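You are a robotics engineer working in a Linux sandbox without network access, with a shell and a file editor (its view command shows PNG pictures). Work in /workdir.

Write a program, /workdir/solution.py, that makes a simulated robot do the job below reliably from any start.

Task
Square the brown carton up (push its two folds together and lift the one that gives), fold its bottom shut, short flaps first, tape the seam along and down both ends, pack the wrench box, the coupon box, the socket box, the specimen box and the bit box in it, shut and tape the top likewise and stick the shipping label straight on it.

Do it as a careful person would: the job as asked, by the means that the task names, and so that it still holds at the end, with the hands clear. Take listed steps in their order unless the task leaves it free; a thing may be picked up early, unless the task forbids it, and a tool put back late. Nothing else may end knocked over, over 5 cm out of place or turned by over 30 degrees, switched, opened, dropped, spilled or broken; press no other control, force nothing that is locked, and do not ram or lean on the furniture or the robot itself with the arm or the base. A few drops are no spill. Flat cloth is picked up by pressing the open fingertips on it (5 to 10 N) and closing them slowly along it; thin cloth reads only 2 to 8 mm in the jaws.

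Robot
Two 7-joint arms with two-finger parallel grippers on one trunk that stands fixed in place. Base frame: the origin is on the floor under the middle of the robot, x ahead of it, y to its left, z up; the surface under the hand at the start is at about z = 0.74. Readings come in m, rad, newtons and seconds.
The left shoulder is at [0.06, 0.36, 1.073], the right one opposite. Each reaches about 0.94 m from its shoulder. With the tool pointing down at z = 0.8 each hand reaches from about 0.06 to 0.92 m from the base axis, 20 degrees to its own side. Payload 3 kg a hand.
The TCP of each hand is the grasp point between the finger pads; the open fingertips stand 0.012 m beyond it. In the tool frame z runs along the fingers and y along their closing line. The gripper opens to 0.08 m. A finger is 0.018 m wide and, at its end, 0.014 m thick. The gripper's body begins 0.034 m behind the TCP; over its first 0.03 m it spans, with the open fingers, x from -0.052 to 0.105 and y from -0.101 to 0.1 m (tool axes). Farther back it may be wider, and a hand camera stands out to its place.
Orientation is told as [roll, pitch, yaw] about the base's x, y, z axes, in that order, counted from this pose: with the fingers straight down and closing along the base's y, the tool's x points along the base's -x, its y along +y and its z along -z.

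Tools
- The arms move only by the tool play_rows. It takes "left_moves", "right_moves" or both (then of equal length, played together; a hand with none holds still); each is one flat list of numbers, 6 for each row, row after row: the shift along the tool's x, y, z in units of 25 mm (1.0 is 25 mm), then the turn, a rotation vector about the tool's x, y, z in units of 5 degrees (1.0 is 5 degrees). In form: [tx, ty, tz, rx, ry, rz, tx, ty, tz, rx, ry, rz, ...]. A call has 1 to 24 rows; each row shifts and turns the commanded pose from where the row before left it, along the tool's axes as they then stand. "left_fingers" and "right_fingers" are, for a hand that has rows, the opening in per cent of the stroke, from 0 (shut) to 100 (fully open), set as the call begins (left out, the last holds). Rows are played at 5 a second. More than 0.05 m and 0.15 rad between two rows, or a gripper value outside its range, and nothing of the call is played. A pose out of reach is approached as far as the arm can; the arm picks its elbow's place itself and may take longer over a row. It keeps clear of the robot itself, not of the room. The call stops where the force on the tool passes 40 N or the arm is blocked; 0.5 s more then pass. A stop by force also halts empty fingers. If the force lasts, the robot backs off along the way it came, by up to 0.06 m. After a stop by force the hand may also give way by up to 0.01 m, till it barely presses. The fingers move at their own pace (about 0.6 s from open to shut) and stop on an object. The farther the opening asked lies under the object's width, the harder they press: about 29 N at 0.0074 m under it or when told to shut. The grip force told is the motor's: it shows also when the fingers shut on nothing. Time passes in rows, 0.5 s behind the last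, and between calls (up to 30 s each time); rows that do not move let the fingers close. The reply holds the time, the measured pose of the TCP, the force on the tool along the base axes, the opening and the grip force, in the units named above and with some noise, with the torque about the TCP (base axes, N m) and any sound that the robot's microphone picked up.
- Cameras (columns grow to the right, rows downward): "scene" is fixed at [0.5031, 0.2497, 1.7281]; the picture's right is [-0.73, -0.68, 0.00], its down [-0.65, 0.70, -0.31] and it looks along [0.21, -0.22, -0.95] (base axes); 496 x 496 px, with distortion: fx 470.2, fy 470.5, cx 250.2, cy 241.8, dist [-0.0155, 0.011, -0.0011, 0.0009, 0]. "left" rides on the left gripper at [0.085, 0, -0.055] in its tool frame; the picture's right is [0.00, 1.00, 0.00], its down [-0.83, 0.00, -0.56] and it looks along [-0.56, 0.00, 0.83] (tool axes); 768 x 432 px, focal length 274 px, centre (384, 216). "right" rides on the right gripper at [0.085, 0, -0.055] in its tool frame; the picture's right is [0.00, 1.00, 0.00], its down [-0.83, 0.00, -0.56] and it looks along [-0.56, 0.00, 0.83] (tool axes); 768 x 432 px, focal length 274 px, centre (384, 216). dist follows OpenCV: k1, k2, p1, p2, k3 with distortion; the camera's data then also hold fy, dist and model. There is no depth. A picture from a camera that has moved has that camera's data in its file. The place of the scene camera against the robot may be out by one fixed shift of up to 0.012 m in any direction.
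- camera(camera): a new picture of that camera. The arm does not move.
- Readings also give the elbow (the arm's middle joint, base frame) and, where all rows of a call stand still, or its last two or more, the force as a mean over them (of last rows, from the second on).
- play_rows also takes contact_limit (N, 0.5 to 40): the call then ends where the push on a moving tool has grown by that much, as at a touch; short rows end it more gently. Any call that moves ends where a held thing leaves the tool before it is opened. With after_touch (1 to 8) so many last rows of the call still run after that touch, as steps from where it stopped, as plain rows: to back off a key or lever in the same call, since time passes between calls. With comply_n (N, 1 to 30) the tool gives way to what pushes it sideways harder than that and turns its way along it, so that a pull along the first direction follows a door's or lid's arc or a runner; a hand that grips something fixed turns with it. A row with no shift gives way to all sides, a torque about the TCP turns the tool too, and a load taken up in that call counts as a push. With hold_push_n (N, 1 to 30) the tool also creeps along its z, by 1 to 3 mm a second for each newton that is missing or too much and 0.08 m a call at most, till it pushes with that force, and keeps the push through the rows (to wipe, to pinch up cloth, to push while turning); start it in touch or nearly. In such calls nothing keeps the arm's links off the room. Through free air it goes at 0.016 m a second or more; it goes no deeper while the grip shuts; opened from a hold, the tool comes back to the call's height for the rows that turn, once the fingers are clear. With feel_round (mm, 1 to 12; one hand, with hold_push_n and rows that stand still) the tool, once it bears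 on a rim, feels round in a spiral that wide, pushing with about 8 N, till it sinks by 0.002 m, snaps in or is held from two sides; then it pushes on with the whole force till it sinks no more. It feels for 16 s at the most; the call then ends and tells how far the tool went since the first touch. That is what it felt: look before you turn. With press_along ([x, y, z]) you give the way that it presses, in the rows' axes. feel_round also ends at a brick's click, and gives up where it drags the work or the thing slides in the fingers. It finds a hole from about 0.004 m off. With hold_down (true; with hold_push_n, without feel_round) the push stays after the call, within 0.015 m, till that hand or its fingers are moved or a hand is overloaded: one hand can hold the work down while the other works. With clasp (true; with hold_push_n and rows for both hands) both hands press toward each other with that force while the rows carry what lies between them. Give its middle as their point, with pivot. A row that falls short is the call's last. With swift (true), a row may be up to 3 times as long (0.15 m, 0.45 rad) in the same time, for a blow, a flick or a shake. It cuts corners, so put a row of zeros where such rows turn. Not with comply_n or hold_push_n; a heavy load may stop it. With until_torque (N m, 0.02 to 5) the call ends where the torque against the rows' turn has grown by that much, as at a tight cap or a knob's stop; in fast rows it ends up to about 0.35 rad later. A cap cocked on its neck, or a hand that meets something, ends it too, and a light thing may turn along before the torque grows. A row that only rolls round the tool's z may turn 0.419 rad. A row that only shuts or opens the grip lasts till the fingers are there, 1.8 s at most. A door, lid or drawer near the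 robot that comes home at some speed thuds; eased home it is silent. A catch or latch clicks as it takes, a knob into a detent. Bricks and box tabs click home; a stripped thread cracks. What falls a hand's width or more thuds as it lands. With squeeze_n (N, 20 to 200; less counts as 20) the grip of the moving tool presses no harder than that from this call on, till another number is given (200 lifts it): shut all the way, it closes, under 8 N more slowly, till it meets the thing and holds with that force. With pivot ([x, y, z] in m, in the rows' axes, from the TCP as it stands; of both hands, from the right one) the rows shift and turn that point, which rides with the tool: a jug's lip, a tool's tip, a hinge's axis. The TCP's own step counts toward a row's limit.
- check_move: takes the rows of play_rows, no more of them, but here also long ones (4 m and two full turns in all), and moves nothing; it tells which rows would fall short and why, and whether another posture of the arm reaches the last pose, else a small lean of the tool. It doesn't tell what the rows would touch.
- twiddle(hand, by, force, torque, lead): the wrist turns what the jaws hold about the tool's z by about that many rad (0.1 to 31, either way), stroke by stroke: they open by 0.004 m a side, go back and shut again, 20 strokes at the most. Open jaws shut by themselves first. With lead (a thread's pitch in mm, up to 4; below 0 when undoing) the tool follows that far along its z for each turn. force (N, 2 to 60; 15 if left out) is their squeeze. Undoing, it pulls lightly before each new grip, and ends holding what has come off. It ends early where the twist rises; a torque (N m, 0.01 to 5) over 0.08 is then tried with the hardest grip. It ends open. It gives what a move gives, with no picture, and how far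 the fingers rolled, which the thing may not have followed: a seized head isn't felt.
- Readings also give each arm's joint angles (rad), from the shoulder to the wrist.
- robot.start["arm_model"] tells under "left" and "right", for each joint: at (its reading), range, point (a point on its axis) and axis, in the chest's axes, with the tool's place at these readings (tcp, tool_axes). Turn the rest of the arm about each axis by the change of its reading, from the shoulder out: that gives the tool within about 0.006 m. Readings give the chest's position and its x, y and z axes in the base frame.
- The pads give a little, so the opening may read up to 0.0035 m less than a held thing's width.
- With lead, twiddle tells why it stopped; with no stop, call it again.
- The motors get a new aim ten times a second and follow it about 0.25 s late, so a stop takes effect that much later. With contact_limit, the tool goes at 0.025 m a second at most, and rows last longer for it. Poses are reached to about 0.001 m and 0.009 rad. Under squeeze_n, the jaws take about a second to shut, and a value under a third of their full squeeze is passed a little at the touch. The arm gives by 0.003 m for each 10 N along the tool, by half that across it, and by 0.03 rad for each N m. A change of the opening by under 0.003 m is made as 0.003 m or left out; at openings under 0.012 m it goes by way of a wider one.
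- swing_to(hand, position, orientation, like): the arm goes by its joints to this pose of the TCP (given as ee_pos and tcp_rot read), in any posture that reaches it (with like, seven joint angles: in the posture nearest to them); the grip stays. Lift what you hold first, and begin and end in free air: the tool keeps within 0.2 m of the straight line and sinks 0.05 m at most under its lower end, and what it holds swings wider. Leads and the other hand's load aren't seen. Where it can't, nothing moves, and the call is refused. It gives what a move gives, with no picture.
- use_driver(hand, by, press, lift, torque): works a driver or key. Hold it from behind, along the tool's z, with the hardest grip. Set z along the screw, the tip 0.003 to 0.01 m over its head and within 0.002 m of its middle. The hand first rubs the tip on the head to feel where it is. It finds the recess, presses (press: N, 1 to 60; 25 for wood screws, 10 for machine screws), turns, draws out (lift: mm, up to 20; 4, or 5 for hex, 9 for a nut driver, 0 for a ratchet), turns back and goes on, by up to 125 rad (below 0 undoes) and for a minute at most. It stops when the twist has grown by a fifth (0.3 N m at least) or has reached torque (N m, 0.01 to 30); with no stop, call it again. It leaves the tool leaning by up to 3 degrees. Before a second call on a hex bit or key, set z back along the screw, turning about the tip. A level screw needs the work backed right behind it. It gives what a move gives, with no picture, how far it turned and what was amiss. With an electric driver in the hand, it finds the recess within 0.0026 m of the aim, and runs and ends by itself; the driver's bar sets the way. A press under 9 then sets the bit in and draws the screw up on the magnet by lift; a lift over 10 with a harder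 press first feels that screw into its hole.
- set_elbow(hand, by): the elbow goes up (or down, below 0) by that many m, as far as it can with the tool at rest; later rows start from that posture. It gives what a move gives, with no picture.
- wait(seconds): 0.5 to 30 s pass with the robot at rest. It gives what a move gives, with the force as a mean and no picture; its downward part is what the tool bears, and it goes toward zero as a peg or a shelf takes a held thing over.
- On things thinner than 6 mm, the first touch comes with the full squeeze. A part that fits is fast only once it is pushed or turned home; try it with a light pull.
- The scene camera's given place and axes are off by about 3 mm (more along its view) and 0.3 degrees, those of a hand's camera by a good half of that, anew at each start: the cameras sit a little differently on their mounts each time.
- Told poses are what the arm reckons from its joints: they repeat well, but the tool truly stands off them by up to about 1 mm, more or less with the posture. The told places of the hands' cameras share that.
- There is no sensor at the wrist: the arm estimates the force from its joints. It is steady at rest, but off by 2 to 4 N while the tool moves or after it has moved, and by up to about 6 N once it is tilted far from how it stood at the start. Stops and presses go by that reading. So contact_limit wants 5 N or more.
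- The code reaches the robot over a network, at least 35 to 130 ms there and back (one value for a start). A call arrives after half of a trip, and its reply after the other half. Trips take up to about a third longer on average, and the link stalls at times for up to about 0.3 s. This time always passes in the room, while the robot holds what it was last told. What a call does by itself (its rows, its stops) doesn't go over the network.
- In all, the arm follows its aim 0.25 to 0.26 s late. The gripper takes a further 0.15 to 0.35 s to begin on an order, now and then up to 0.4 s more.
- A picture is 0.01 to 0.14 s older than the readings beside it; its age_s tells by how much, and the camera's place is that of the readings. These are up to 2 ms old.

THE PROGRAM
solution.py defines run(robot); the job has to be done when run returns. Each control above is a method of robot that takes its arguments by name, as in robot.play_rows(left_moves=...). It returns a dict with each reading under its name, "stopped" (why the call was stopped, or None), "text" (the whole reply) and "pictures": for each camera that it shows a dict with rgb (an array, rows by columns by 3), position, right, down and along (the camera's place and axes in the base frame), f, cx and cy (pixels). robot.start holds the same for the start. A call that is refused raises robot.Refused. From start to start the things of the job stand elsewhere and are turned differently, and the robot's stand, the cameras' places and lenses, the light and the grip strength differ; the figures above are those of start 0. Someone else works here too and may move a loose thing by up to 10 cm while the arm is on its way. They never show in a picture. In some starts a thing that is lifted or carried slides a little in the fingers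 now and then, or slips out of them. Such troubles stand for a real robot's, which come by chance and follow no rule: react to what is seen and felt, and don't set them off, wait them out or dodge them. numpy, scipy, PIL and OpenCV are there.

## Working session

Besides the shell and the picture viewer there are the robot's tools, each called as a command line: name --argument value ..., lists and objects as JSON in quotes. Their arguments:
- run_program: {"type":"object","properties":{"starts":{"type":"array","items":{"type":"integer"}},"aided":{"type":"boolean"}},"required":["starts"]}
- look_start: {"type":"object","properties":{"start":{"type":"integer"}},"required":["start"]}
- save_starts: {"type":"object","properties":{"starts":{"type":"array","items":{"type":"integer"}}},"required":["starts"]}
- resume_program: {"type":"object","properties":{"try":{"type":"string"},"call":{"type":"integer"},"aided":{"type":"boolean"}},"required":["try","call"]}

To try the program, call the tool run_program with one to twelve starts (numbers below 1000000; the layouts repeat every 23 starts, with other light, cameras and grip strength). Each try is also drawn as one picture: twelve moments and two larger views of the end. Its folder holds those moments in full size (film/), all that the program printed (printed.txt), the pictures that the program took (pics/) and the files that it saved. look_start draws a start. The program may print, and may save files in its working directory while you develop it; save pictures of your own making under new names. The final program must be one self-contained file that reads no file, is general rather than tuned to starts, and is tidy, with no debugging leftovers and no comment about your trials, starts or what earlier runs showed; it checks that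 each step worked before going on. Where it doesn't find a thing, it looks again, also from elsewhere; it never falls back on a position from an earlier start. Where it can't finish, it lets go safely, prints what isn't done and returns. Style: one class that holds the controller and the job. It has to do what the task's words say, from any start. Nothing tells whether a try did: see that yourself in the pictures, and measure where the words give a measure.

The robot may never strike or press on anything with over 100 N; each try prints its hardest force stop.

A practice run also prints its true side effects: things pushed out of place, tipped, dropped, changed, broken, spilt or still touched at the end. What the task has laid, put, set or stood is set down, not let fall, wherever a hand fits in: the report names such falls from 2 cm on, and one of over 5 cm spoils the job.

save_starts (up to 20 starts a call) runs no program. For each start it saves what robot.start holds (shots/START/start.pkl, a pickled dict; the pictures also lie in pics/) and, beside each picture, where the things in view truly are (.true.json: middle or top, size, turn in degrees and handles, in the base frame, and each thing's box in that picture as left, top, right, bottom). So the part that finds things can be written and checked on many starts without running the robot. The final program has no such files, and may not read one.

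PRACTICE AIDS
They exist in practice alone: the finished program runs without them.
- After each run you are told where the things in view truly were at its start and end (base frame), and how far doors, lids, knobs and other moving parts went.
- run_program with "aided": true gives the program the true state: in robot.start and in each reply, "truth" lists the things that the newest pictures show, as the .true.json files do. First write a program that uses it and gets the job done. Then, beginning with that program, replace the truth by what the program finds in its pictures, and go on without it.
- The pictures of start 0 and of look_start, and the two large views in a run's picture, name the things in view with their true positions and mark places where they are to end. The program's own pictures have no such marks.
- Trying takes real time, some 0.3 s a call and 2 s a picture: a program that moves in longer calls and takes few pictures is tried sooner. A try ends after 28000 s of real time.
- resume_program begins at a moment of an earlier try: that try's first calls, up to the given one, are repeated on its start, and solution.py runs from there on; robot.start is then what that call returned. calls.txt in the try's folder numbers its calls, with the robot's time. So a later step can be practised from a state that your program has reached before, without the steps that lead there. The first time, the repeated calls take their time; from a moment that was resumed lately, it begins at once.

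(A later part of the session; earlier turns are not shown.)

```bash
cd /workdir && sed -n 1,340p src/d_job.py
```

```text
    def work_carton(self, action, height, before, *after):
        """Act till the carton, seen from this height, has the first of the shapes after."""
        def see(views):
            self.carton = goal
            if self.see_carton(views, *after):
                return "done"
            self.carton = start
            return self.see_carton(views, before) and "not done"

        for _ in range(3):
            start = self.carton
            if not self.attempt(action):
                for hand in HANDS:
                    self.withdraw(hand)
            goal = self.carton
            self.flank(height)
            if self.search("the carton", HANDS, see) == "done":
                return
        raise RuntimeError(f"{action.__name__} leaves the carton as it was")

    # Squaring the carton up

    def at_fold(self, hand, y, z):
        """The pose in which the inner edge of the fingertips is at (y, z) of the flat carton."""
        pose = self.leaning(7) @ shift(FINGER_HALF, 0, -TIP)
        return shift(0, y, z) @ (pose if hand == LEFT else mirror(pose))

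    def squaring_place(self):
        """Where the flat carton leaves the hands room at both folds."""
        things = self.clutter()
        sheet = [((-HALF_TUBE, RIGHT_FOLD, 0), (HALF_TUBE, LEFT_FOLD, 1))]
        hands = (self.at_fold(LEFT, LEFT_FOLD + 0.014, 0.742),
                 self.at_fold(RIGHT, RIGHT_FOLD - 0.014, 0.748))
        room_now = min(room(self.carton, sheet, things), 0.01)

        def cost(frame):
            x, y = frame[:2, 3]
            at_folds = min(self.hand_room(frame @ hand, 0.04, things) for hand in hands)
            on_the_way = min(room(between(self.carton, frame, part), sheet, things)
                             for part in (0.3, 0.6, 1))
            return (np.hypot(x - 0.68, y + 0.02) + 0.001 * abs(yaw_of(frame))
                    + 10 * max(0.015 - at_folds, 0) + 5 * max(room_now - on_the_way, 0))

        best = min((place(x, y, yaw_of(self.carton) * part) for part in (0, 0.5, 1)
                    for x in np.arange(0.62, 0.73, 0.02) for y in np.arange(-0.06, 0.05, 0.02)),
                   key=cost)
        return best if cost(best) < cost(self.carton) - 0.025 else None

    def drag_flat(self, goal):
        grips = {LEFT: shift(0, 0.05, 0.7595) @ CAMERA_BEHIND,
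                 RIGHT: shift(0, -0.2, 0.7615) @ CAMERA_BEHIND}

        def follow(frames, **options):
            self.move({hand: [frame @ grips[hand] for frame in frames] for hand in HANDS}, **options)

        follow([shift(-0.03, 0, 0.16) @ self.carton], fingers=OPEN, settle=2)
        self.find_carton(flat_shape())
        follow([shift(z=0.02) @ self.carton], fingers=0.04)
        follow([self.carton], step=0.008, settle=1)
        follow([between(self.carton, goal, part / 4) for part in (1, 2, 3, 4)], step=0.01, settle=2)
        self.spread(0.01, 0.03)
        self.spread(0.07, 0.15)
        self.carton = goal

    def raise_walls(self):
        """Push the folds together, lift the right one and bend the walls past square."""
        def folds(pairs, **options):
            self.move({hand: [self.carton @ self.at_fold(hand, *pair[i]) for pair in pairs]
                       for i, hand in enumerate(HANDS)}, **options)

        def corner(angle, crease, rise):
            sin, cos = sin_cos(angle)
            return crease - 2 * HALF_W * cos, 0.7425 + 2 * HALF_W * sin + rise

        def left_crease(angle):
            """The rising left wall meets the hand's body, which shoves the carton aside."""
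            sin, cos = sin_cos(angle)
            return LEFT_FOLD + min(-BOARD * sin, -0.0337 - (BOARD - 0.0612 * cos) / sin)

        left, right = LEFT_FOLD, RIGHT_FOLD
        folds([((left + 0.012, 0.83), (right - 0.014, 0.83))], fingers=OPEN, settle=2)
        self.find_carton(flat_shape())
        folds([((left + 0.012, 0.79), (right - 0.014, 0.79))], fingers=0.04)
        folds([((left + 0.012, 0.75), (right - 0.014, 0.754))], step=0.015, settle=1)
        folds([((left + 0.012, 0.7437), (right - 0.014, 0.748))], step=0.002, settle=1)
        folds([((left - 0.002, 0.7437), (right + 0.003, 0.748))], step=0.005, settle=2)
        folds([((left - 0.002, 0.7437), (right + 0.004, 0.758)),
               ((left - 0.007, 0.7437), (right + 0.014, 0.773))], step=0.003, settle=2)
        folds([((left, 0.7437), corner(angle, left_crease(angle) - 2 * HALF_L + 0.005,
                                      np.interp(angle, (65, 88), (0, -0.003))))
               for angle in sweep(9, 95, 3)], settle=1)
        self.go(LEFT, self.carton @ self.at_fold(LEFT, left + 0.014, 0.755), step=0.005)
        self.go(LEFT, self.carton @ self.at_fold(LEFT, left + 0.11, 0.9))
        self.carton = self.carton @ shift(0, left_crease(95) + 0.005 - left)

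        def bend(angles, rises):
            poses = [self.at_fold(RIGHT, *corner(angle, -HALF_L, np.interp(angle, *rises)))
                     for angle in angles]
            self.go(RIGHT, *(self.carton @ pose for pose in poses))

        bend(sweep(95, 135, 2), ((95, 135), (-0.003, 0.001)))
        self.wait(7)
        bend(sweep(135, 90, 3), ((90, 110, 135), (0.012, 0.005, 0.003)))
        self.go_by(RIGHT, 0, 0, 0.03, step=0.008)
        self.spread(0.05, 0.08)

    def open_tube(self):
        goal = self.squaring_place()
        if goal is not None:
            self.drag_flat(goal)
        self.raise_walls()

    def square_up(self):
        self.work_carton(self.open_tube, 1.05, flat_shape(), *map(lying_shape, (0, -12, 12)))

    # Turning the carton over between both hands

    def turn_over(self, half, grip, lift, angles, tilts, goal):
        """Clasp the walls at grip, turn the carton about y and set it down with the grip at goal."""
        def clasp(frame, out, part):
            angle = angles[0] + (angles[1] - angles[0]) * part
            tilt = np.interp(part, *tilts)
            edge = np.copysign(FINGER_HALF, tilt)
            pose = (turn(Y, angle) @ shift(0, half + out, edge) @ self.leaning(90 - tilt)
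                    @ shift(edge, 0, -TIP))
            return frame @ pose, frame @ mirror(pose)

        def follow(steps, **options):
            self.move(dict(zip(HANDS, zip(*(clasp(*step) for step in steps)))), **options)

        def at_height(frame, z):
            return shift(z=z - frame[2, 3]) @ frame

        squeeze = -0.004
        follow([(at_height(grip, 0.99), 0.06, 0)], fingers=0.05)
        follow([(grip, 0.025, 0), (grip, 0.006, 0)])
        follow([(grip, squeeze, 0)], step=0.003, settle=2)
        follow([(at_height(grip, lift), squeeze, 0)], step=0.02, settle=1)
        parts = np.linspace(0, 1, int(abs(angles[1] - angles[0]) / 6.6) + 1)[1:]
        follow([(at_height(between(grip, goal, part), lift), squeeze, part) for part in parts],
               swing=8.4, settle=2)
        follow([(shift(z=0.01) @ goal, squeeze, 1)], step=0.02, settle=1)
        follow([(shift(z=-0.002) @ goal, squeeze, 1)], step=0.004, settle=2)
        follow([(goal, 0.006, 1)], step=0.005)
        follow([(shift(z=0.02) @ goal, 0.026, 1), (at_height(goal, 1.0), 0.05, 1)])

    def stand_up(self):
        """Stand the carton on its top flaps, its length across the table."""
        goal = place(0.665, -0.06, 0)
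        self.turn_over(OUTER_L, self.carton @ shift(0.005, 0, 0.838), 0.915, (-35, 55),
                       ((0, 1), (47, 47)), goal @ shift(0.025, 0, 0.86))
        self.carton = goal @ turn(Z, 90)

    def flip(self):
        tilts = ((0, 0.22, 0.39, 0.56, 0.72, 0.89, 1), (-40, -30, -20, -10, 10, 35, 47))
        self.go_both(self.carton, [shift(-0.03, 0.26, 1.03) @ CAMERA_BEHIND])
        self.turn_over(OUTER_W, self.carton @ shift(z=0.836), 0.91, (180, 0), tilts,
                       WORKPLACE @ shift(z=0.8195))
        self.carton = WORKPLACE

    def turn_upright(self):
        taped = taped_shape(BOTTOM_FACE)
        self.work_carton(self.flip, 1.05, taped, carton_shape(TOP_FACE, 0, 0), taped)

    # The bottom

    def fold_bottom_short_flaps(self):
        hand = turn(X, -30) @ CAMERA_BEHIND
        tips = [(0, -OPEN / 2 - offset, TIP) for offset in (0, FINGER_THICK)]
        hinge = np.array([0, HALF_L, BOTTOM_FACE - 2 * BOARD])

        def pose(angle, press, radius=None):
            radius = radius or np.interp(angle, (0, 60, 90, 130), (0.055, 0.045, 0.04, 0.034))
            return self.on_flap(hinge, Y, angle, radius, hand, tips, press)

        frame = self.carton @ turn(Z, -90)
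        self.spread(0.06, 0)
        self.go_both(frame, [pose(0, -0.06, 0.14), pose(0, -0.03, 0.1), pose(0, -0.01)], fingers=OPEN)
        self.go_both(frame, [pose(angle, 0.002) for angle in sweep(0, 160)])
        self.wait(10)
        self.go_both(frame, [pose(angle, -0.001) for angle in sweep(160, 70)])
        self.spread(0.07, 0.12)

    def carry_round(self):
        """Carry the carton round by a long flap till its length points away from the robot."""
        pinch = shift(0, -HALF_W - BOARD / 2, 0.97) @ CAMERA_BEHIND
        start = self.carton
        self.move({LEFT: [shift(0.65, 0.27, 1.08) @ CAMERA_OUTSIDE],
                   RIGHT: [shift(z=0.08) @ start @ pinch]}, fingers=0.04)
        self.go(RIGHT, start @ pinch)
        self.set_fingers(RIGHT, 0)
        self.go_by(RIGHT, 0, 0, 0.02, step=0.01)
        self.go(RIGHT, *(shift(z=0.02) @ between(start, WORKPLACE, part) @ pinch
                         for part in np.linspace(0, 1, 14)))
        self.go(RIGHT, WORKPLACE @ pinch, step=0.007, settle=2)

    def turn_lengthwise(self):
        for _ in range(4):
            self.attempt(self.carry_round)
            self.carton = place(*self.told[RIGHT][:2, 3], yaw_of(self.told[RIGHT]) % 360 - 180)
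            self.carton = self.carton @ shift(0, HALF_W + BOARD / 2)
            self.set_fingers(RIGHT, 0.04)
            self.go_by(RIGHT, 0, 0, 0.08)
            self.go_by(RIGHT, 0, -0.08, 0.04)
            self.flank(1.1)
            self.find_carton(carton_shape(BOTTOM_FACE, 92, 0))
            if near(self.carton, WORKPLACE, 0.015, 7):
                return
        raise RuntimeError("could not turn the carton lengthwise")

    def fold_bottom_long_flaps(self):
        def pose(angle, press, radius=0.06):
            return self.on_long_flap(BOTTOM_FACE, angle, radius, 40, press)

        self.go_both(self.carton, [pose(0, -0.05, 0.13), pose(0, -0.01)], fingers=OPEN)
        self.go_both(self.carton, [pose(angle, 0.001 + angle * 2e-5) for angle in sweep(0, 90)])
        self.wait(10)
        self.go_both(self.carton, [pose(angle, -0.002) for angle in sweep(90, 40)])
        self.spread(0.1, 0.08)

    def hold_shut(self, face):
        """Press both long flaps down with the left hand astride the seam."""
        astride = self.carton @ shift(-0.065, 0, face + 0.009) @ turn(Y, -16) @ CAMERA_BEHIND
        self.go_by(RIGHT, 0, -0.14, 0)
        self.go(LEFT, shift(z=0.09) @ astride, fingers=0.05)
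        self.go(LEFT, astride, step=0.012, settle=2)

    def shut_bottom(self):
        """Fold the bottom flaps and leave the left hand holding the long ones down."""
        def shapes(shorts, longs):
            return [carton_shape(BOTTOM_FACE, *angles) for angles in itertools.product(shorts, longs)]

        standing, short_in = shapes((0, 92), [0])
        self.work_carton(self.stand_up, 1.1, lying_shape(0), standing)
        self.work_carton(self.fold_bottom_short_flaps, 1.1, standing,
                         *shapes((92, (92, 0), (0, 92)), [0]))
        self.turn_lengthwise()
        self.work_carton(self.fold_bottom_long_flaps, 1.08, short_in,
                         *shapes([92], (52, (52, 0), (0, 52))))
        self.hold_shut(BOTTOM_FACE)

    # Taping

    def fetch_gun(self, face):
        """Take the gun and bring it over the carton's far end, checking that it sits as taken."""
        self.go(RIGHT, self.reachable(RIGHT, shift(z=0.2) @ self.gun @ GUN_GRIP), fingers=OPEN)
        self.go(RIGHT, self.reachable(RIGHT, shift(-0.02, 0, 0.11) @ self.gun @ GUN_GRIP), settle=2)
        self.search("the tape gun", [RIGHT], self.see_gun)
        self.go(RIGHT, shift(z=0.05) @ self.gun @ GUN_GRIP, fingers=0.06)
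        self.go(RIGHT, self.gun @ GUN_GRIP, step=0.02, settle=1, contact_limit=10)
        self.set_fingers(RIGHT, 0)
        if not self.holds(RIGHT, HANDLE_WIDTH):
            raise RuntimeError("the fingers missed the gun's handle")
        self.has_gun = True
        marks = handle_marks(self.look(RIGHT))
        self.go_by(RIGHT, 0, 0, 0.02, step=0.01)
        self.go(RIGHT, self.reachable(RIGHT, shift(z=0.2) @ self.gun @ GUN_GRIP),
                self.gun_pose(0.66, -0.3, face + 0.06, 0),
                self.carton @ self.gun_pose(GUN_END - 0.03, -0.14, face + 0.05, -3),
                self.carton @ self.gun_pose(GUN_END + 0.014, 0, face + 0.03, -6), settle=2)
        if np.any(np.abs(handle_marks(self.look(RIGHT)) - marks) > (6, 14)):
            raise RuntimeError("the gun has slid in the fingers")

    def put_gun_back(self):
        """Lay the gun where it was taken, or just take the hand away if it has none."""
        if not self.has_gun:
            self.withdraw(RIGHT)
            return
        self.has_gun = False
        grip = self.gun @ GUN_GRIP
        above = self.reachable(RIGHT, shift(z=0.2) @ grip)
        if self.told[RIGHT][1, 3] > -0.26:
            self.go_by(RIGHT, 0, 0, 0.02)
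            self.go(RIGHT, self.reachable(RIGHT, shift(0, -0.2, 0.06) @ self.told[RIGHT]),
                    self.gun_pose(0.62, -0.3, 0.95, -10))
        self.go(RIGHT, above)
        if self.holds(RIGHT, HANDLE_WIDTH):
            self.go(RIGHT, shift(z=0.02) @ grip)
            self.go(RIGHT, shift(z=-0.001) @ grip, step=0.004, settle=2)
            self.set_fingers(RIGHT, 0.06)
            self.go(RIGHT, shift(z=0.05) @ grip, above)

    @staticmethod
    def gun_pose(x, y, z, lean, longer=0.0):
        """The hand that holds the gun upright with its roller at this point."""
        gun = shift(x, y, z) @ turn(Y, lean) @ aim(-Y, -Z)
        return gun @ shift(-longer, 0, -GUN_HEIGHT) @ GUN_GRIP

    def is_taped(self, face):
        """Tell whether tape, more orange than the card, lies along the seam and down both ends."""
        def shows_tape(view, frame, side):
            tape, card = (sample(view, view["colours"], patch(frame, (-0.006, 0.006), ys, 0))
                          for ys in (np.sort([0.002 * side, 0.012 * side]),
                                     np.sort([0.04 * side, 0.06 * side])))
            tints = [np.median(colours @ (0, 1, -1)) for colours in (tape, card) if len(colours)]
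            return len(tints) < 2 or tints[0] - tints[1] > 0.13

        self.flank(face + 0.14)
        views = self.find_carton(taped_shape(face))
        spots = [(view, shift(x, 0, face), side)
                 for view, side in zip(views, (1, -1)) for x in np.linspace(-0.09, 0.09, 5)]
        self.move({
            LEFT: [self.carton @ shift(-0.13, 0.1, face + 0.1) @ turn(Z, 45) @ CAMERA_OUTSIDE],
            RIGHT: [self.carton @ shift(0.12, -0.11, face + 0.07) @ turn(Z, -135) @ CAMERA_OUTSIDE],
        }, settle=2)
        for hand, yaw in ((LEFT, 180), (RIGHT, 0)):
            end = turn(Z, yaw) @ shift(OUTER_L, 0, face - 0.025) @ turn(Y, 90)
            spots.append((self.look(hand), end, -1))
        self.flank(face + 0.14)
        return all(shows_tape(view, self.carton @ spot, side) for view, spot, side in spots)

    def roll_tape(self, face):
        """Roll tape up the far end, along the seam and down the near end, and tear it off.

        The gun twists in the fingers if the roller catches on an edge, so it goes round the
        edges with clearance, and how far the roller stands out is felt on the top.
        """
        def roll(points, step=0.006):
            self.go(RIGHT, *(self.carton @ self.gun_pose(x, 0, face + z, lean, longer)
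                             for x, z, lean in points), step=step, swing=3, settle=2)
            return self.pose(RIGHT)[2, 3] - self.told[RIGHT][2, 3]

        longer = 0.0
        roll([(GUN_END + 0.014, -0.06, -3)], 0.025)
        roll([(GUN_END - 0.008, -0.06, 0)])
        free = roll([(GUN_END - 0.008, ROLLER + 0.002, 0), (OUTER_L - 0.008, ROLLER + 0.005, 0)])
        for depth in (0.002, 0.005, 0.008, 0.011):
            give = roll([(OUTER_L - 0.008, ROLLER - depth, 0)], 0.004) - free
            if give > 0.0018:
                break
        longer = give - depth
        print(f"longer {longer*1e3:.1f}", end=" ")
        on_top = ROLLER - 0.003
        roll([(OUTER_L - 0.012, on_top, 0), (OUTER_L - 0.06, on_top, 0)])

        hold = self.carton @ self.on_long_flap(face, 90, 0.025, 45, 0.006)
        self.go_by(LEFT, 0, 0, 0.03)
        self.go(LEFT, self.carton @ shift(-0.06, 0.14, face + 0.08) @ turn(Z, 45) @ CAMERA_OUTSIDE)
        self.go(LEFT, shift(0, 0.03, 0.03) @ hold, shift(z=0.01) @ hold, fingers=OPEN)
```

```bash
cd /workdir && sed -n 341,700p src/d_job.py
```

```text
        self.go(LEFT, hold, step=0.005, settle=1)

        roll([(0, on_top, -5), (-0.055, on_top, -20), (-HALF_L, on_top, -35)])
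        roll([(-GUN_END + 0.003, ROLLER - 0.004, -45), (-GUN_END - 0.003, 0.002, -55),
              (-GUN_END - 0.004, -0.008, -65), (0.004 - GUN_END, -0.013, -65)], 0.004)
        roll([(0.005 - GUN_END, -0.03, -65), (0.006 - GUN_END, -0.065, -65)])
        roll([(-GUN_END - 0.012 * k, -0.065 + 0.002 * k, -65 + 5 * k) for k in range(1, 10)], 0.012)

    def tape_seam(self, face):
        """Tape the seam that the left hand holds shut; lay a second strip if the first falls short."""
        for strip in range(2):
            if strip:
                self.hold_shut(face)
            self.go(RIGHT, self.carton @ shift(0.04, -0.2, face + 0.1) @ mirror(CAMERA_OUTSIDE),
                    fingers=OPEN, settle=2)
            self.search("the carton held shut", HANDS, lambda views: self.see_carton(
                views, carton_shape(face, 90, 90), span=0.02), movers=[RIGHT])
            for _ in range(4):
                if self.attempt(self.fetch_gun, face):
                    break
                self.put_gun_back()
            else:
                raise RuntimeError("could not take the tape gun")
            self.roll_tape(face)
            self.go_by(LEFT, 0, 0, 0.02)
            self.go_by(LEFT, 0, 0.1, 0.08)
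            self.put_gun_back()
            if self.is_taped(face):
                return
        raise RuntimeError("the tape does not cover the seam and both ends")

    # Packing

    def splay_long_flaps(self):
        def pose(angle, radius, tilt, press):
            return self.on_long_flap(TOP_FACE, angle, radius, tilt, press, inside=True)

        self.go_both(self.carton, [pose(0, 0.12, 15, -0.008), pose(0, 0.055, 15, -0.004)],
                     fingers=0.05)
        self.go_both(self.carton, [pose(-angle, 0.055 + angle / 14000, 15 + angle / 9, 0.002)
                                   for angle in sweep(0, 140, 7.5)])
        self.wait(10)
        self.go_both(self.carton, [pose(-angle, 0.045, 25, -0.002) for angle in sweep(140, 70, 10)])
        self.spread(0.03, 0.1)

    def obstacles(self, *without):
        """Points on what stands round the boxes."""
        return np.vstack([
            self.clutter(*without),
            patch(self.carton, (-HALF_L, HALF_L), (HALF_W, HALF_W + FLAP), TOP_FACE),
            *(patch(self.carton, (x, x), (-HALF_W, HALF_W), z)
              for x in (-OUTER_L, OUTER_L) for z in np.arange(0.76, 0.92, 0.01))])

    def plan_grasp(self, name, *ignored):
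        """The grasp of a box that leaves the hand the most room, here and in the carton."""
        frame, (length, width, height) = self.boxes[name]
        things = self.obstacles(name, *ignored)
        things = things[np.hypot(*(things[:, :2] - frame[:2, 3]).T) < 0.2]
        grasps = []
        for quarter, lean, slack, offset in itertools.product(
                range(4), range(-30, 31, 5), (0.018, 0.01), (0, -0.015, 0.015)):
            across, along = (length, width) if quarter % 2 else (width, length)
            pose = (frame @ turn(Z, 90 * quarter) @ shift(offset, 0, TABLE + height - 0.012)
                    @ turn(Y, lean) @ aim(-Z, X) @ shift(z=-TIP))
            camera_side = (yaw_of(frame) + 90 * quarter + 90) % 360 - 90
            if (across < 0.064 and 0 <= camera_side <= 235
                    and 0.012 < abs(BOXES[name][2][0]) - offset < 0.051
                    and apply(pose, (0.11, 0, -0.046))[2] > TABLE + 0.012
                    and self.within_reach(LEFT, shift(z=0.05) @ pose)
                    and self.within_reach(LEFT, pose)):
                free = self.hand_room(pose, across + slack, things)
                merit = min(free, 0.008) + 0.3 * slack - 0.0001 * abs(lean) - 0.2 * abs(offset)
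                dip = (along / 2 + abs(offset)) * sin_cos(abs(lean))[0]
                grasps.append({"merit": merit, "free": free, "pose": pose, "width": across,
                               "opening": across + slack, "offset": offset, "dip": dip})
        if not grasps:
            raise RuntimeError(f"the {name} box is out of reach")
        return max(grasps, key=lambda grasp: grasp["merit"])

    def find_box(self, name):
        """Place the named box and the others that are in view."""
        def see(views):
            for other in self.boxes:
                top = self.box_top(other)
                if other != name and len(sample(views[0], views[0]["free"], top)) > 0.9 * len(top):
                    self.see_box(views, other)
            return self.see_box(views, name)

        self.search(f"the {name} box", [LEFT], see)

    def hover(self, name):
        pose = self.plan_grasp(name)["pose"]
        self.go(LEFT, *(self.reachable(LEFT, shift(z=z) @ pose) for z in (0.13, 0.1)),
                fingers=OPEN, settle=2)
        self.find_box(name)

    def grip_box(self, name, grasp):
        self.go(LEFT, self.reachable(LEFT, shift(z=0.07) @ grasp["pose"]),
                shift(z=0.035) @ grasp["pose"], fingers=grasp["opening"], settle=2)
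        self.go(LEFT, grasp["pose"], step=0.01, settle=1, contact_limit=10)
        self.set_fingers(LEFT, 0)
        if not self.holds(LEFT, grasp["width"]):
            raise RuntimeError(f"the fingers missed the {name} box")
        self.go_by(LEFT, 0, 0, 0.05, step=0.015)

    def set_box_down(self, grasp, pose):
        self.go(LEFT, shift(z=0.05) @ pose, shift(z=0.012) @ pose)
        self.go(LEFT, pose, step=0.004, settle=1)
        self.set_fingers(LEFT, grasp["opening"])
        self.go(LEFT, shift(z=0.05) @ pose, self.reachable(LEFT, shift(z=0.12) @ pose))

    def make_room(self, name):
        """Move the neighbour that is most in the way of a box to a free spot."""
        def gain(other):
            if other == name:
                return self.plan_grasp(name)["free"] + 0.002
            return min(self.plan_grasp(name, other)["free"], self.plan_grasp(other)["free"])

        neighbour = max(self.boxes, key=gain)
        if neighbour == name:
            return
        self.hover(neighbour)
        grasp, things = self.plan_grasp(neighbour), self.obstacles(neighbour)
        frame, size = self.boxes[neighbour]
        block = [(np.negative(size) / 2, (size[0] / 2, size[1] / 2, 1))]
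        steps = [shift(x - frame[0, 3], y - frame[1, 3])
                 for x in np.arange(0.63, 0.82, 0.02) for y in np.arange(0.22, 0.37, 0.02)]
        step = max(steps, key=lambda step: min(room(step @ frame, block, things),
                                               self.hand_room(step @ grasp["pose"], OPEN, things)))
        self.grip_box(neighbour, grasp)
        self.set_box_down(grasp, step @ grasp["pose"])
        self.boxes[neighbour] = step @ frame, size
        self.hover(name)

    def lower_into_carton(self, name, grasp):
        """Bring the box as far down as the hand fits in."""
        x, side, floor = BOXES[name][2]
        under = self.boxes[name][1][2] + grasp["dip"]
        y = side * (HALF_W - grasp["width"] / 2 - 0.028)
        spot = self.carton @ shift(x, y) @ aim(-Z, -np.sign(x) * X) @ shift(grasp["offset"])
        carry, release = max(0.9, 0.868 + under), max(0.807, floor + under + 0.003)
        self.go(LEFT, self.reachable(LEFT, shift(z=0.08) @ self.told[LEFT]), shift(z=carry) @ BESIDE,
                shift(0, 0.21, carry) @ spot, shift(z=carry) @ spot, settle=1)
        self.go(LEFT, shift(z=release + 0.02) @ spot, step=0.025)
        self.go(LEFT, shift(z=release) @ spot, step=0.005, settle=1)
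        if not self.holds(LEFT, grasp["width"]):
            raise RuntimeError(f"the {name} box is not in the fingers")

    def leave_carton(self):
        """Take the left hand up out of the carton and over to the boxes."""
        self.go_by(LEFT, 0, 0, max(0.92 - self.told[LEFT][2, 3], 0))
        self.go_by(LEFT, 0, max(0.16 - self.told[LEFT][1, 3], 0), 0)
        self.go(LEFT, shift(z=0.92) @ BESIDE)

    def pack_box(self, name):
        self.hover(name)
        if self.plan_grasp(name)["free"] < 0.003:
            self.make_room(name)
        grasp = self.plan_grasp(name)
        self.grip_box(name, grasp)
        if self.attempt(self.lower_into_carton, name, grasp):
            self.set_fingers(LEFT, grasp["width"] + 0.008)
            del self.boxes[name]
        elif self.holds(LEFT, grasp["width"]):
            self.leave_carton()
            self.set_box_down(grasp, grasp["pose"])

    def lies_in_carton(self, name):
        """Look down into the carton for the colour of a box."""
        self.go(LEFT, shift(z=1.0) @ BESIDE, self.carton @ shift(0, -0.02, 1.0) @ self.leaning(-15),
                fingers=OPEN, settle=2)
        view = self.look(LEFT)
        inside = patch(self.carton, (-0.1, 0.1), (-0.07, 0.07), 0.78)
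        self.go(LEFT, shift(z=1.0) @ BESIDE)
        return np.count_nonzero(sample(view, likeness(view, BOXES[name][1]), inside) > 90) > 10

    def pack(self):
        self.work_carton(self.splay_long_flaps, 1.03,
                         carton_shape(TOP_FACE, 0, 0),
                         *(carton_shape(TOP_FACE, 0, long) for long in (-86, (-86, 0), (0, -86))))
        self.go_by(RIGHT, -0.05, -0.16, 0)
        self.go_by(LEFT, 0, 0.12, -0.04)
        for name in BOXES:
            for _ in range(5):
                if not self.attempt(self.pack_box, name):
                    self.withdraw(LEFT)
                self.leave_carton()
                if name not in self.boxes:
                    break
                self.go(LEFT, OVERLOOK, fingers=OPEN, settle=2)
                if not self.attempt(self.find_box, name) and self.lies_in_carton(name):
                    del self.boxes[name]
                    break
            else:
                raise RuntimeError(f"could not pack the {name} box")
        self.go_by(LEFT, 0, 0, 0.1)

    # The top

    def shut_top(self):
        """Fold the short flaps, then the long ones, and leave the left hand holding both down."""
        def short(end, angle, radius, press=0.0):
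            tips = [(0, end * (OPEN / 2 + offset), TIP) for offset in (0, FINGER_THICK)]
            hinge = np.array([end * HALF_L, 0.035, TOP_FACE - 2 * BOARD])
            return self.carton @ self.on_flap(hinge, end * X, angle, radius, CAMERA_OUTSIDE, tips, press)

        def right_long(angle, radius, tilt, press=0.0):
            return self.carton @ shift(0.07) @ mirror(self.on_long_flap(TOP_FACE, angle, radius, tilt, press))

        def left_long(angle, radius, tilt, press=0.0):
            hand = turn(X, -tilt) @ turn(Y, -18) @ CAMERA_BEHIND
            tips = [(x, 0.03, TIP) for x in (-FINGER_HALF, FINGER_HALF)]
            hinge = np.array([-0.07, HALF_W, TOP_FACE - BOARD])
            return self.carton @ self.on_flap(hinge, Y, angle, radius, hand, tips, press)

        self.flank(1.03)
        self.find_carton(carton_shape(TOP_FACE, 0, -86))
        steady = self.carton @ mirror(shift(0, 0.083, TOP_FACE - 0.0085) @ self.leaning(25)
                                      @ shift(-FINGER_HALF, 0, -TIP))
        self.go(RIGHT, shift(z=0.06) @ steady, shift(z=0.015) @ steady, fingers=0.016)
        self.go(RIGHT, steady, step=0.004, settle=1)
        self.go(LEFT, short(-1, 0, 0.11, -0.01), short(-1, 0, 0.05, -0.01), fingers=OPEN)
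        self.go(LEFT, *(short(-1, angle, np.interp(angle, (0, 90, 122), (0.05, 0.038, 0.046)))
                        for angle in sweep(0, 123)))
        self.wait(10)
        self.go(LEFT, *(short(-1, angle, 0.04) for angle in sweep(120, 60, 10)),
                short(-1, 0, 0.11), short(1, 0, 0.11, -0.01), short(1, 0, 0.06, -0.01))
        self.go(LEFT, *(short(1, angle, 0.06 - 0.002 * angle / 90, 0.002 * angle / 90)
                        for angle in sweep(0, 90, 5)), step=0.01, settle=1)

        self.go_by(RIGHT, 0, -0.03, 0.04)
        self.go_by(RIGHT, 0, -0.09, 0)
        self.go(RIGHT, right_long(-90, 0.11, 50, -0.03), fingers=0.025)
        self.go(RIGHT, right_long(-105, 0.1, 50), right_long(-105, 0.063, 50), step=0.015)
        self.go(RIGHT, *(right_long(angle, np.interp(angle, (-100, 0, 90), (0.063, 0.055, 0.048)),
                                    np.interp(angle, (-60, 30), (50, 40)), 0.004 * max(angle, 0) / 90)
                         for angle in sweep(-105, 90, 7.5)), settle=1)

        self.go_by(LEFT, 0, 0, 0.04, step=0.015)
        self.go_by(LEFT, 0, 0.16, 0.04)
        self.go(LEFT, left_long(-90, 0.115, 45, -0.05), fingers=0.06)
        self.go(LEFT, left_long(-103, 0.11, 45), left_long(-103, 0.06, 45), step=0.015)
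        self.go(LEFT, *(left_long(angle, np.interp(angle, (-100, 0, 90), (0.06, 0.052, 0.045)),
                                  np.interp(angle, (-60, 70), (45, 0)), 0.004 * max(angle, 0) / 90)
                        for angle in sweep(-103, 90, 7.5)), left_long(90, 0.045, 0, 0.007), settle=1)
        self.go_by(RIGHT, 0, -0.01, 0.03)
        self.go_by(RIGHT, 0, -0.12, 0.08)

    # The label

    def take_label(self):
        """Pinch the label's free end and peel it off the feeder."""
        def grip():
            return self.label @ shift(LABEL_HINGE, 0, LABEL_HEIGHT) @ LABEL_PINCH @ shift(z=-0.015)

        self.go(RIGHT, self.reachable(RIGHT, shift(-0.05, 0.03, 0.1) @ grip()), fingers=OPEN, settle=2)
        self.search("the label", [RIGHT], self.see_label)
        self.go(RIGHT, grip() @ shift(z=-0.04), fingers=0.066)
        self.go(RIGHT, grip(), step=0.01, settle=1)
        self.set_fingers(RIGHT, 0)
        self.go_by(RIGHT, 0.008, 0, 0.06, step=0.01)
        self.go_by(RIGHT, -0.04, 0, 0.08, settle=2)
        if self.see_label([self.look(RIGHT)]):
            raise RuntimeError("the label is still on the feeder")

    def lay_label(self, spot):
        """Touch the label's far end down, lower the rest after it and slip the fingers off."""
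        def laying(angle, reach):
            sin, cos = sin_cos(angle)
            return spot @ shift(LABEL_HALF[0] - reach * cos, 0, reach * sin) @ LABEL_PINCH

        first = laying(LABEL_PITCH + 5, 0.082)
        self.go(RIGHT, shift(z=0.05) @ first)
        self.go(RIGHT, shift(z=0.004) @ first, step=0.012)
        self.go(RIGHT, *(laying(angle, np.interp(angle, (9, 50), (0.077, 0.082)))
                         for angle in sweep(LABEL_PITCH + 5, 9, 10)), step=0.005, settle=2)
        self.go_by(RIGHT, 0.004, 0, 0.004, fingers=0.014, settle=3)
        self.go(RIGHT, spot @ shift(-0.07, 0, 0.025) @ LABEL_PINCH, step=0.004)
        self.go_by(RIGHT, 0, 0, 0.05, settle=2)

    def see_laid_label(self, views):
        frame, matches = fit(label_shape(TOP_FACE - 0.002), views, self.carton, 0.06, 30,
                             [(label_shape(TOP_FACE - 0.002, 0.002), WHITE)])
        if np.all(matches > (0.2, 0.3)):
            self.label = frame
            return True
        return False

    def stick_label(self):
        self.go_by(LEFT, 0, 0.15, 0)
        for _ in range(3):
            if self.attempt(self.take_label):
                break
            self.withdraw(RIGHT)
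        else:
            raise RuntimeError("could not take the label")
        self.lay_label(self.carton @ shift(0, 0.037, TOP_FACE - 0.0015))
        self.search("the label on the carton", [RIGHT], self.see_laid_label)
        for x in (0.035, 0, -0.035):
            dab = self.label @ shift(x, 0, TOP_FACE + TIP) @ turn(Y, -10) @ CAMERA_BEHIND
            self.go(RIGHT, shift(z=0.02) @ dab, fingers=0.02)
            self.go(RIGHT, shift(z=-0.004) @ dab, step=0.005, settle=3)
            self.go(RIGHT, shift(z=0.02) @ dab)
        self.go_by(RIGHT, 0, -0.1, 0.12)
        self.flank(1.0)
        self.find_carton(taped_shape(TOP_FACE))
        self.search("the label on the carton", HANDS, self.see_laid_label)
        if not near(self.label, self.carton, 0.06, 5):
            raise RuntimeError("the label is askew")

    # The job

    def do_job(self):
        steps = [("find the things", self.survey),
                 ("square the carton up", self.square_up),
                 ("shut the bottom", self.shut_bottom),
                 ("tape the bottom", self.tape_seam, BOTTOM_FACE),
                 ("turn the carton upright", self.turn_upright),
                 ("pack the boxes", self.pack),
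                 ("shut the top", self.shut_top),
                 ("tape the top", self.tape_seam, TOP_FACE),
                 ("stick the label on", self.stick_label)]
        for done, (_, *step) in enumerate(steps):
            if not self.attempt(*step):
                self.attempt(self.withdraw, LEFT)
                self.attempt(self.put_gun_back)
                print("Not done:", ", ".join(what for what, *_ in steps[done:]))
                return
        print("The carton is packed, taped and labelled.")


def run(robot):
    Packer(robot).do_job()
```

```bash
cd /workdir && cat dev/log.sh; ls runs | tail -20; cat tmp/s1.py; cat runs/054_start25/printed.txt; grep -n -E "fetch_gun|put_gun|roll_tape|tape_seam" runs/054_start25/log.txt | cut -c1-220 | head -70
```

```text
#!/bin/bash
# log.sh RUN|last [from [to]] : compact log
d=$(ls -d /workdir/runs/${1/last/}* | tail -1)
awk -v a=${2:-0} -v b=${3:-9999} '$1>=a && $1<=b' $d/log.txt | sed -E 's/ q\[[^]]*\]//g; s/(back|front|left|right)\.[bt]:-?0 ?//g' | cut -c1-200
048_start6
048_start7
049_start0
049_start3
049_start7
049_start9
050_start0
050_start9
051_start0
051_start9
052_start9
053_start9
054_start23
054_start24
054_start25
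054_start26
054_start27
054_start29
054_start30
054_start5
import sys,glob; sys.path.insert(0,'/workdir/dev')
from recs import *
ims=[]
for a in sys.argv[3:]:
    d,n=a.split(':')
    for k in n.split(','):
        f=glob.glob(f'runs/{d}*/look_{int(k):03d}_*')[0]; v=load(f)['views'][0]
        ims.append(tag(cv2.resize(v['rgb'][::-1,::-1],None,fx=float(sys.argv[2]),fy=float(sys.argv[2]),interpolation=cv2.INTER_AREA),a.split(':')[0]+' '+k))
sheet(ims,int(sys.argv[1]))
m [53 166] m [48 244] @ 82 ['fetch_gun:896'] Trouble in fetch_gun: the gun has slid in the fingers
m [51 164] m [44 260] @ 100 ['fetch_gun:896'] Trouble in fetch_gun: the gun has slid in the fingers
m [49 163] m [47 168] 119 roll_tape:958 heard: thud
longer -11.1 131 roll_tape:976 stopped in row 14 (right hand): the held thing left the tool; the commanded pose is now th
@ 131 ['tape_seam:997', 'roll_tape:976', 'roll:953'] Trouble in tape_seam: the move was stopped: stopped in row 14 (right hand): the held thing left the tool; the commanded pose is now the measured one
Not done: tape the bottom, turn the carton upright, pack the boxes, shut the top, tape the top, stick the label on
80:69 tape_seam:987 173s r e[-0.4 -0.4 -0.9] F[-0 -0 -0] g80.0 q[0.2 0.4 -0.1 1.7 0.0 1.1 -1.4]
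81:70 tape_seam:989 look left
82:71 tape_seam:989 look right
83:71 tape_seam:989 carton ok [19] [0.670 -0.060] -3.1 moved [-1 -1] err [0.2 1.5] -0.6d back.b:89 back.t:1 back.w:92 front.b:89 left.b:92 right.b:91 right.t:-0 right.w:88
84:72 fetch_gun:880 178s r e[0.6 -0.2 -0.6] F[-0 0 -1] g80.0 q[0.1 0.6 -0.4 1.6 0.2 1.0 -0.4]
85:73 fetch_gun:881 180s r e[0.9 -1.1 -0.6] F[-0 0 -2] g80.0 q[0.1 0.6 -0.4 1.7 0.3 0.8 -0.5]
86:74 fetch_gun:882 look right
87:74 fetch_gun:882 gun ok [26 81] [0.916 -0.540] 5.2 moved [-1 3] err [2.1 0.1] 0.2d 
88:75 fetch_gun:883 184s r e[0.5 -0.9 -1.1] F[1 -1 -0] g60.1 q[0.0 0.8 -0.3 1.6 0.3 0.8 -0.5]
89:76 fetch_gun:884 187s r e[0.4 -0.4 -1.2] F[1 -0 0] g60.1 q[0.0 0.9 -0.3 1.6 0.3 0.7 -0.5]
90:77 fetch_gun:885 189s r e[0.8 -0.6 -1.0] F[-0 0 0] g22.1 q[0.0 0.9 -0.3 1.6 0.3 0.7 -0.5]
91:78 fetch_gun:889 look right
92:79 fetch_gun:890 191s r e[0.4 -0.7 -1.2] F[-2 0 -5] g22.1 q[0.0 0.9 -0.3 1.6 0.3 0.8 -0.5]
93:80 fetch_gun:891 196s r e[0.1 -0.1 -1.4] F[-1 0 -6] g22.1 q[-0.1 0.5 -0.1 1.6 1.5 1.7 1.0]
94:81 fetch_gun:891 200s r e[-0.8 -0.0 -0.8] F[-1 0 -5] g22.1 q[0.1 0.8 0.1 1.2 1.6 1.4 1.1]
95:82 fetch_gun:895 look right
96:83 put_gun_back:907 201s r e[-0.5 -0.5 -1.3] F[-0 0 -7] g22.1 q[0.1 0.8 0.1 1.1 1.6 1.4 1.1]
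97:84 put_gun_back:908 205s r e[0.4 -1.4 -0.9] F[-0 0 -7] g22.1 q[-0.2 0.3 -0.1 2.0 1.4 1.8 0.7]
98:85 put_gun_back:910 209s r e[1.0 -1.0 -0.6] F[0 1 -5] g22.1 q[-0.0 0.6 -0.3 1.6 0.2 1.1 -0.4]
99:86 put_gun_back:912 211s r e[1.8 -0.5 0.5] F[1 -1 -3] g22.1 q[-0.0 0.8 -0.2 1.6 0.3 0.7 -0.5]
100:87 put_gun_back:913 213s r e[1.6 -0.8 0.3] F[0 -0 -2] g22.1 q[-0.1 0.9 -0.2 1.6 0.3 0.7 -0.5]
101:88 put_gun_back:914 215s r e[1.6 -0.8 -0.4] F[1 1 1] g60.1 q[-0.1 0.9 -0.2 1.6 0.3 0.7 -0.5]
102:89 put_gun_back:915 217s r e[0.9 -0.4 -0.2] F[0 -0 -1] g60.1 q[-0.0 0.6 -0.3 1.6 0.2 1.0 -0.4]
103:90 fetch_gun:880 218s r e[0.9 -0.7 -0.2] F[-0 -1 -1] g80.0 q[-0.0 0.6 -0.3 1.6 0.2 1.0 -0.4]
104:91 fetch_gun:881 220s r e[1.3 -0.7 -0.2] F[-0 0 -1] g80.0 q[-0.0 0.6 -0.3 1.7 0.2 0.8 -0.5]
105:92 fetch_gun:882 look right
106:92 fetch_gun:882 gun ok [27 81] [0.917 -0.540] 5.8 moved [1 1] err [1.8 -0.8] -0.2d 
107:93 fetch_gun:883 224s r e[1.4 -0.8 -0.7] F[-1 1 0] g60.1 q[-0.0 0.8 -0.2 1.6 0.2 0.8 -0.5]
108:94 fetch_gun:884 226s r e[1.1 0.0 -0.9] F[0 1 1] g60.1 q[-0.1 0.9 -0.2 1.6 0.3 0.7 -0.5]
109:95 fetch_gun:885 229s r e[1.2 -0.8 -0.5] F[-1 1 2] g22.1 q[-0.1 0.9 -0.2 1.6 0.3 0.7 -0.5]
110:96 fetch_gun:889 look right
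111:97 fetch_gun:890 231s r e[0.8 -0.8 -0.7] F[0 -0 -6] g22.1 q[-0.0 0.8 -0.2 1.6 0.3 0.7 -0.5]
112:98 fetch_gun:891 236s r e[1.1 -0.4 -0.4] F[1 -1 -5] g22.1 q[-0.2 0.5 0.0 1.6 1.5 1.7 1.0]
113:99 fetch_gun:891 238s r e[0.1 -0.5 -0.4] F[-1 1 -6] g22.1 q[0.1 0.8 0.1 1.2 1.6 1.4 1.1]
114:100 fetch_gun:895 look right
115:101 put_gun_back:907 240s r e[0.1 -0.4 -0.7] F[-1 0 -5] g22.1 q[0.1 0.8 0.1 1.1 1.6 1.4 1.1]
116:102 put_gun_back:908 243s r e[0.7 -1.2 0.3] F[-2 2 -6] g22.1 q[-0.3 0.3 -0.0 2.0 1.4 1.8 0.7]
117:103 put_gun_back:910 247s r e[1.1 0.0 -0.2] F[0 -0 -4] g22.1 q[-0.1 0.6 -0.2 1.6 0.1 1.0 -0.4]
118:104 put_gun_back:912 249s r e[1.5 -0.2 0.9] F[-1 -0 -3] g22.1 q[-0.1 0.8 -0.2 1.6 0.2 0.7 -0.5]
119:105 put_gun_back:913 251s r e[1.2 -0.4 1.2] F[-0 -0 -1] g22.1 q[-0.1 0.9 -0.2 1.6 0.2 0.7 -0.5]
120:106 put_gun_back:914 253s r e[1.2 -0.4 -0.4] F[-0 -0 -2] g60.1 q[-0.1 0.9 -0.2 1.6 0.2 0.7 -0.5]
121:107 put_gun_back:915 255s r e[1.1 -0.6 -0.2] F[0 0 -2] g60.1 q[-0.1 0.6 -0.2 1.6 0.1 1.0 -0.4]
122:108 fetch_gun:880 256s r e[1.2 -0.5 0.2] F[0 1 -1] g80.0 q[-0.1 0.6 -0.2 1.6 0.1 1.0 -0.4]
123:109 fetch_gun:881 258s r e[1.0 -0.2 0.1] F[0 -1 -1] g80.0 q[-0.1 0.6 -0.2 1.7 0.1 0.8 -0.4]
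124:110 fetch_gun:882 look right
125:110 fetch_gun:882 gun ok [26 81] [0.918 -0.538] 6.4 moved [1 1] err [2.0 0.3] 0.4d 
126:111 fetch_gun:883 262s r e[0.8 -0.4 -0.5] F[-1 0 1] g60.1 q[-0.1 0.8 -0.2 1.6 0.2 0.8 -0.5]
127:112 fetch_gun:884 264s r e[0.8 -0.1 -0.5] F[1 -0 -2] g60.1 q[-0.1 0.9 -0.2 1.6 0.2 0.7 -0.5]
128:113 fetch_gun:885 266s r e[0.6 0.1 -0.2] F[1 -1 -2] g22.1 q[-0.1 0.9 -0.2 1.6 0.2 0.7 -0.5]
129:114 fetch_gun:889 look right
130:115 fetch_gun:890 268s r e[1.1 -0.8 -0.8] F[-1 -1 -6] g22.1 q[-0.1 0.8 -0.2 1.6 0.2 0.8 -0.5]
131:116 fetch_gun:891 274s r e[0.1 -1.9 0.6] F[-2 1 -6] g22.1 q[-0.3 0.5 0.1 1.6 1.5 1.7 1.0]
132:117 fetch_gun:891 277s r e[-1.6 -0.6 0.2] F[-0 0 -5] g22.1 q[0.0 0.8 0.2 1.2 1.5 1.3 1.1]
133:118 fetch_gun:895 look right
134:119 roll_tape:958 279s r e[-1.4 -0.8 2.2] F[0 -1 -0] g22.9 q[0.0 1.0 0.2 1.1 1.5 1.3 1.0] heard: thud
135:120 roll_tape:959 281s r e[-1.3 -1.3 4.1] F[2 2 4] g22.1 q[0.0 0.9 0.2 1.2 1.5 1.3 1.0]
136:121 roll_tape:960 285s r e[-1.1 -1.1 0.8] F[1 1 -6] g22.9 q[0.0 0.8 0.2 1.3 1.6 1.3 1.1]
137:122 roll_tape:962 287s r e[-1.2 -0.8 0.7] F[1 1 -6] g22.9 q[0.0 0.8 0.2 1.3 1.6 1.3 1.1]
138:123 roll_tape:962 288s r e[-1.4 -1.3 0.7] F[0 1 -6] g22.9 q[0.0 0.8 0.2 1.3 1.6 1.4 1.1]
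139:124 roll_tape:962 289s r e[-1.3 -0.5 0.9] F[1 1 -6] g22.9 q[0.0 0.8 0.2 1.3 1.6 1.3 1.1]
140:125 roll_tape:962 290s r e[-1.3 -1.5 0.7] F[2 0 -6] g22.9 q[0.0 0.8 0.2 1.3 1.6 1.4 1.1]
141:126 roll_tape:968 293s r e[-1.2 -1.3 0.9] F[2 1 -6] g24.6 q[0.0 0.6 0.2 1.6 1.6 1.3 1.0]
142:127 roll_tape:971 294s l e[-1.1 -0.5 0.2] F[-1 1 2] g50.2 q[0.7 0.4 -0.0 1.8 -0.3 0.7 0.8]
143:128 roll_tape:972 296s l e[-1.5 0.2 0.0] F[-0 -0 2] g50.0 q[0.3 0.3 0.1 1.9 -0.1 1.0 -0.3]
144:129 roll_tape:973 298s l e[-1.2 1.4 1.4] F[-6 3 3] g80.0 q[-0.1 0.7 0.6 1.7 0.7 0.7 -1.8]
145:130 roll_tape:974 300s l e[-1.2 0.2 3.8] F[-6 2 10] g79.8 q[-0.1 0.7 0.6 1.7 0.7 0.7 -1.8]
146:131 roll_tape:976 303s r e[58.4 -5.0 2.2] F[-0 -0 -1] g0.0 q[-0.0 0.4 0.2 1.9 1.7 1.3 0.7] stopped in row 14 (right hand): the held thing left the tool; the commanded pose is now the measured one
150:135 put_gun_back:907 308s r e[0.1 0.0 0.0] F[-0 2 -3] g0.0 q[-0.0 0.3 0.2 1.9 1.7 1.3 0.8]
151:136 put_gun_back:908 311s r e[0.1 1.2 0.2] F[-1 1 -2] g0.0 q[-0.3 0.2 0.0 2.0 1.4 1.8 0.7]
152:137 put_gun_back:910 315s r e[0.6 1.2 0.2] F[-0 0 -1] g0.0 q[-0.1 0.5 -0.1 1.6 0.1 1.0 -0.4]
```

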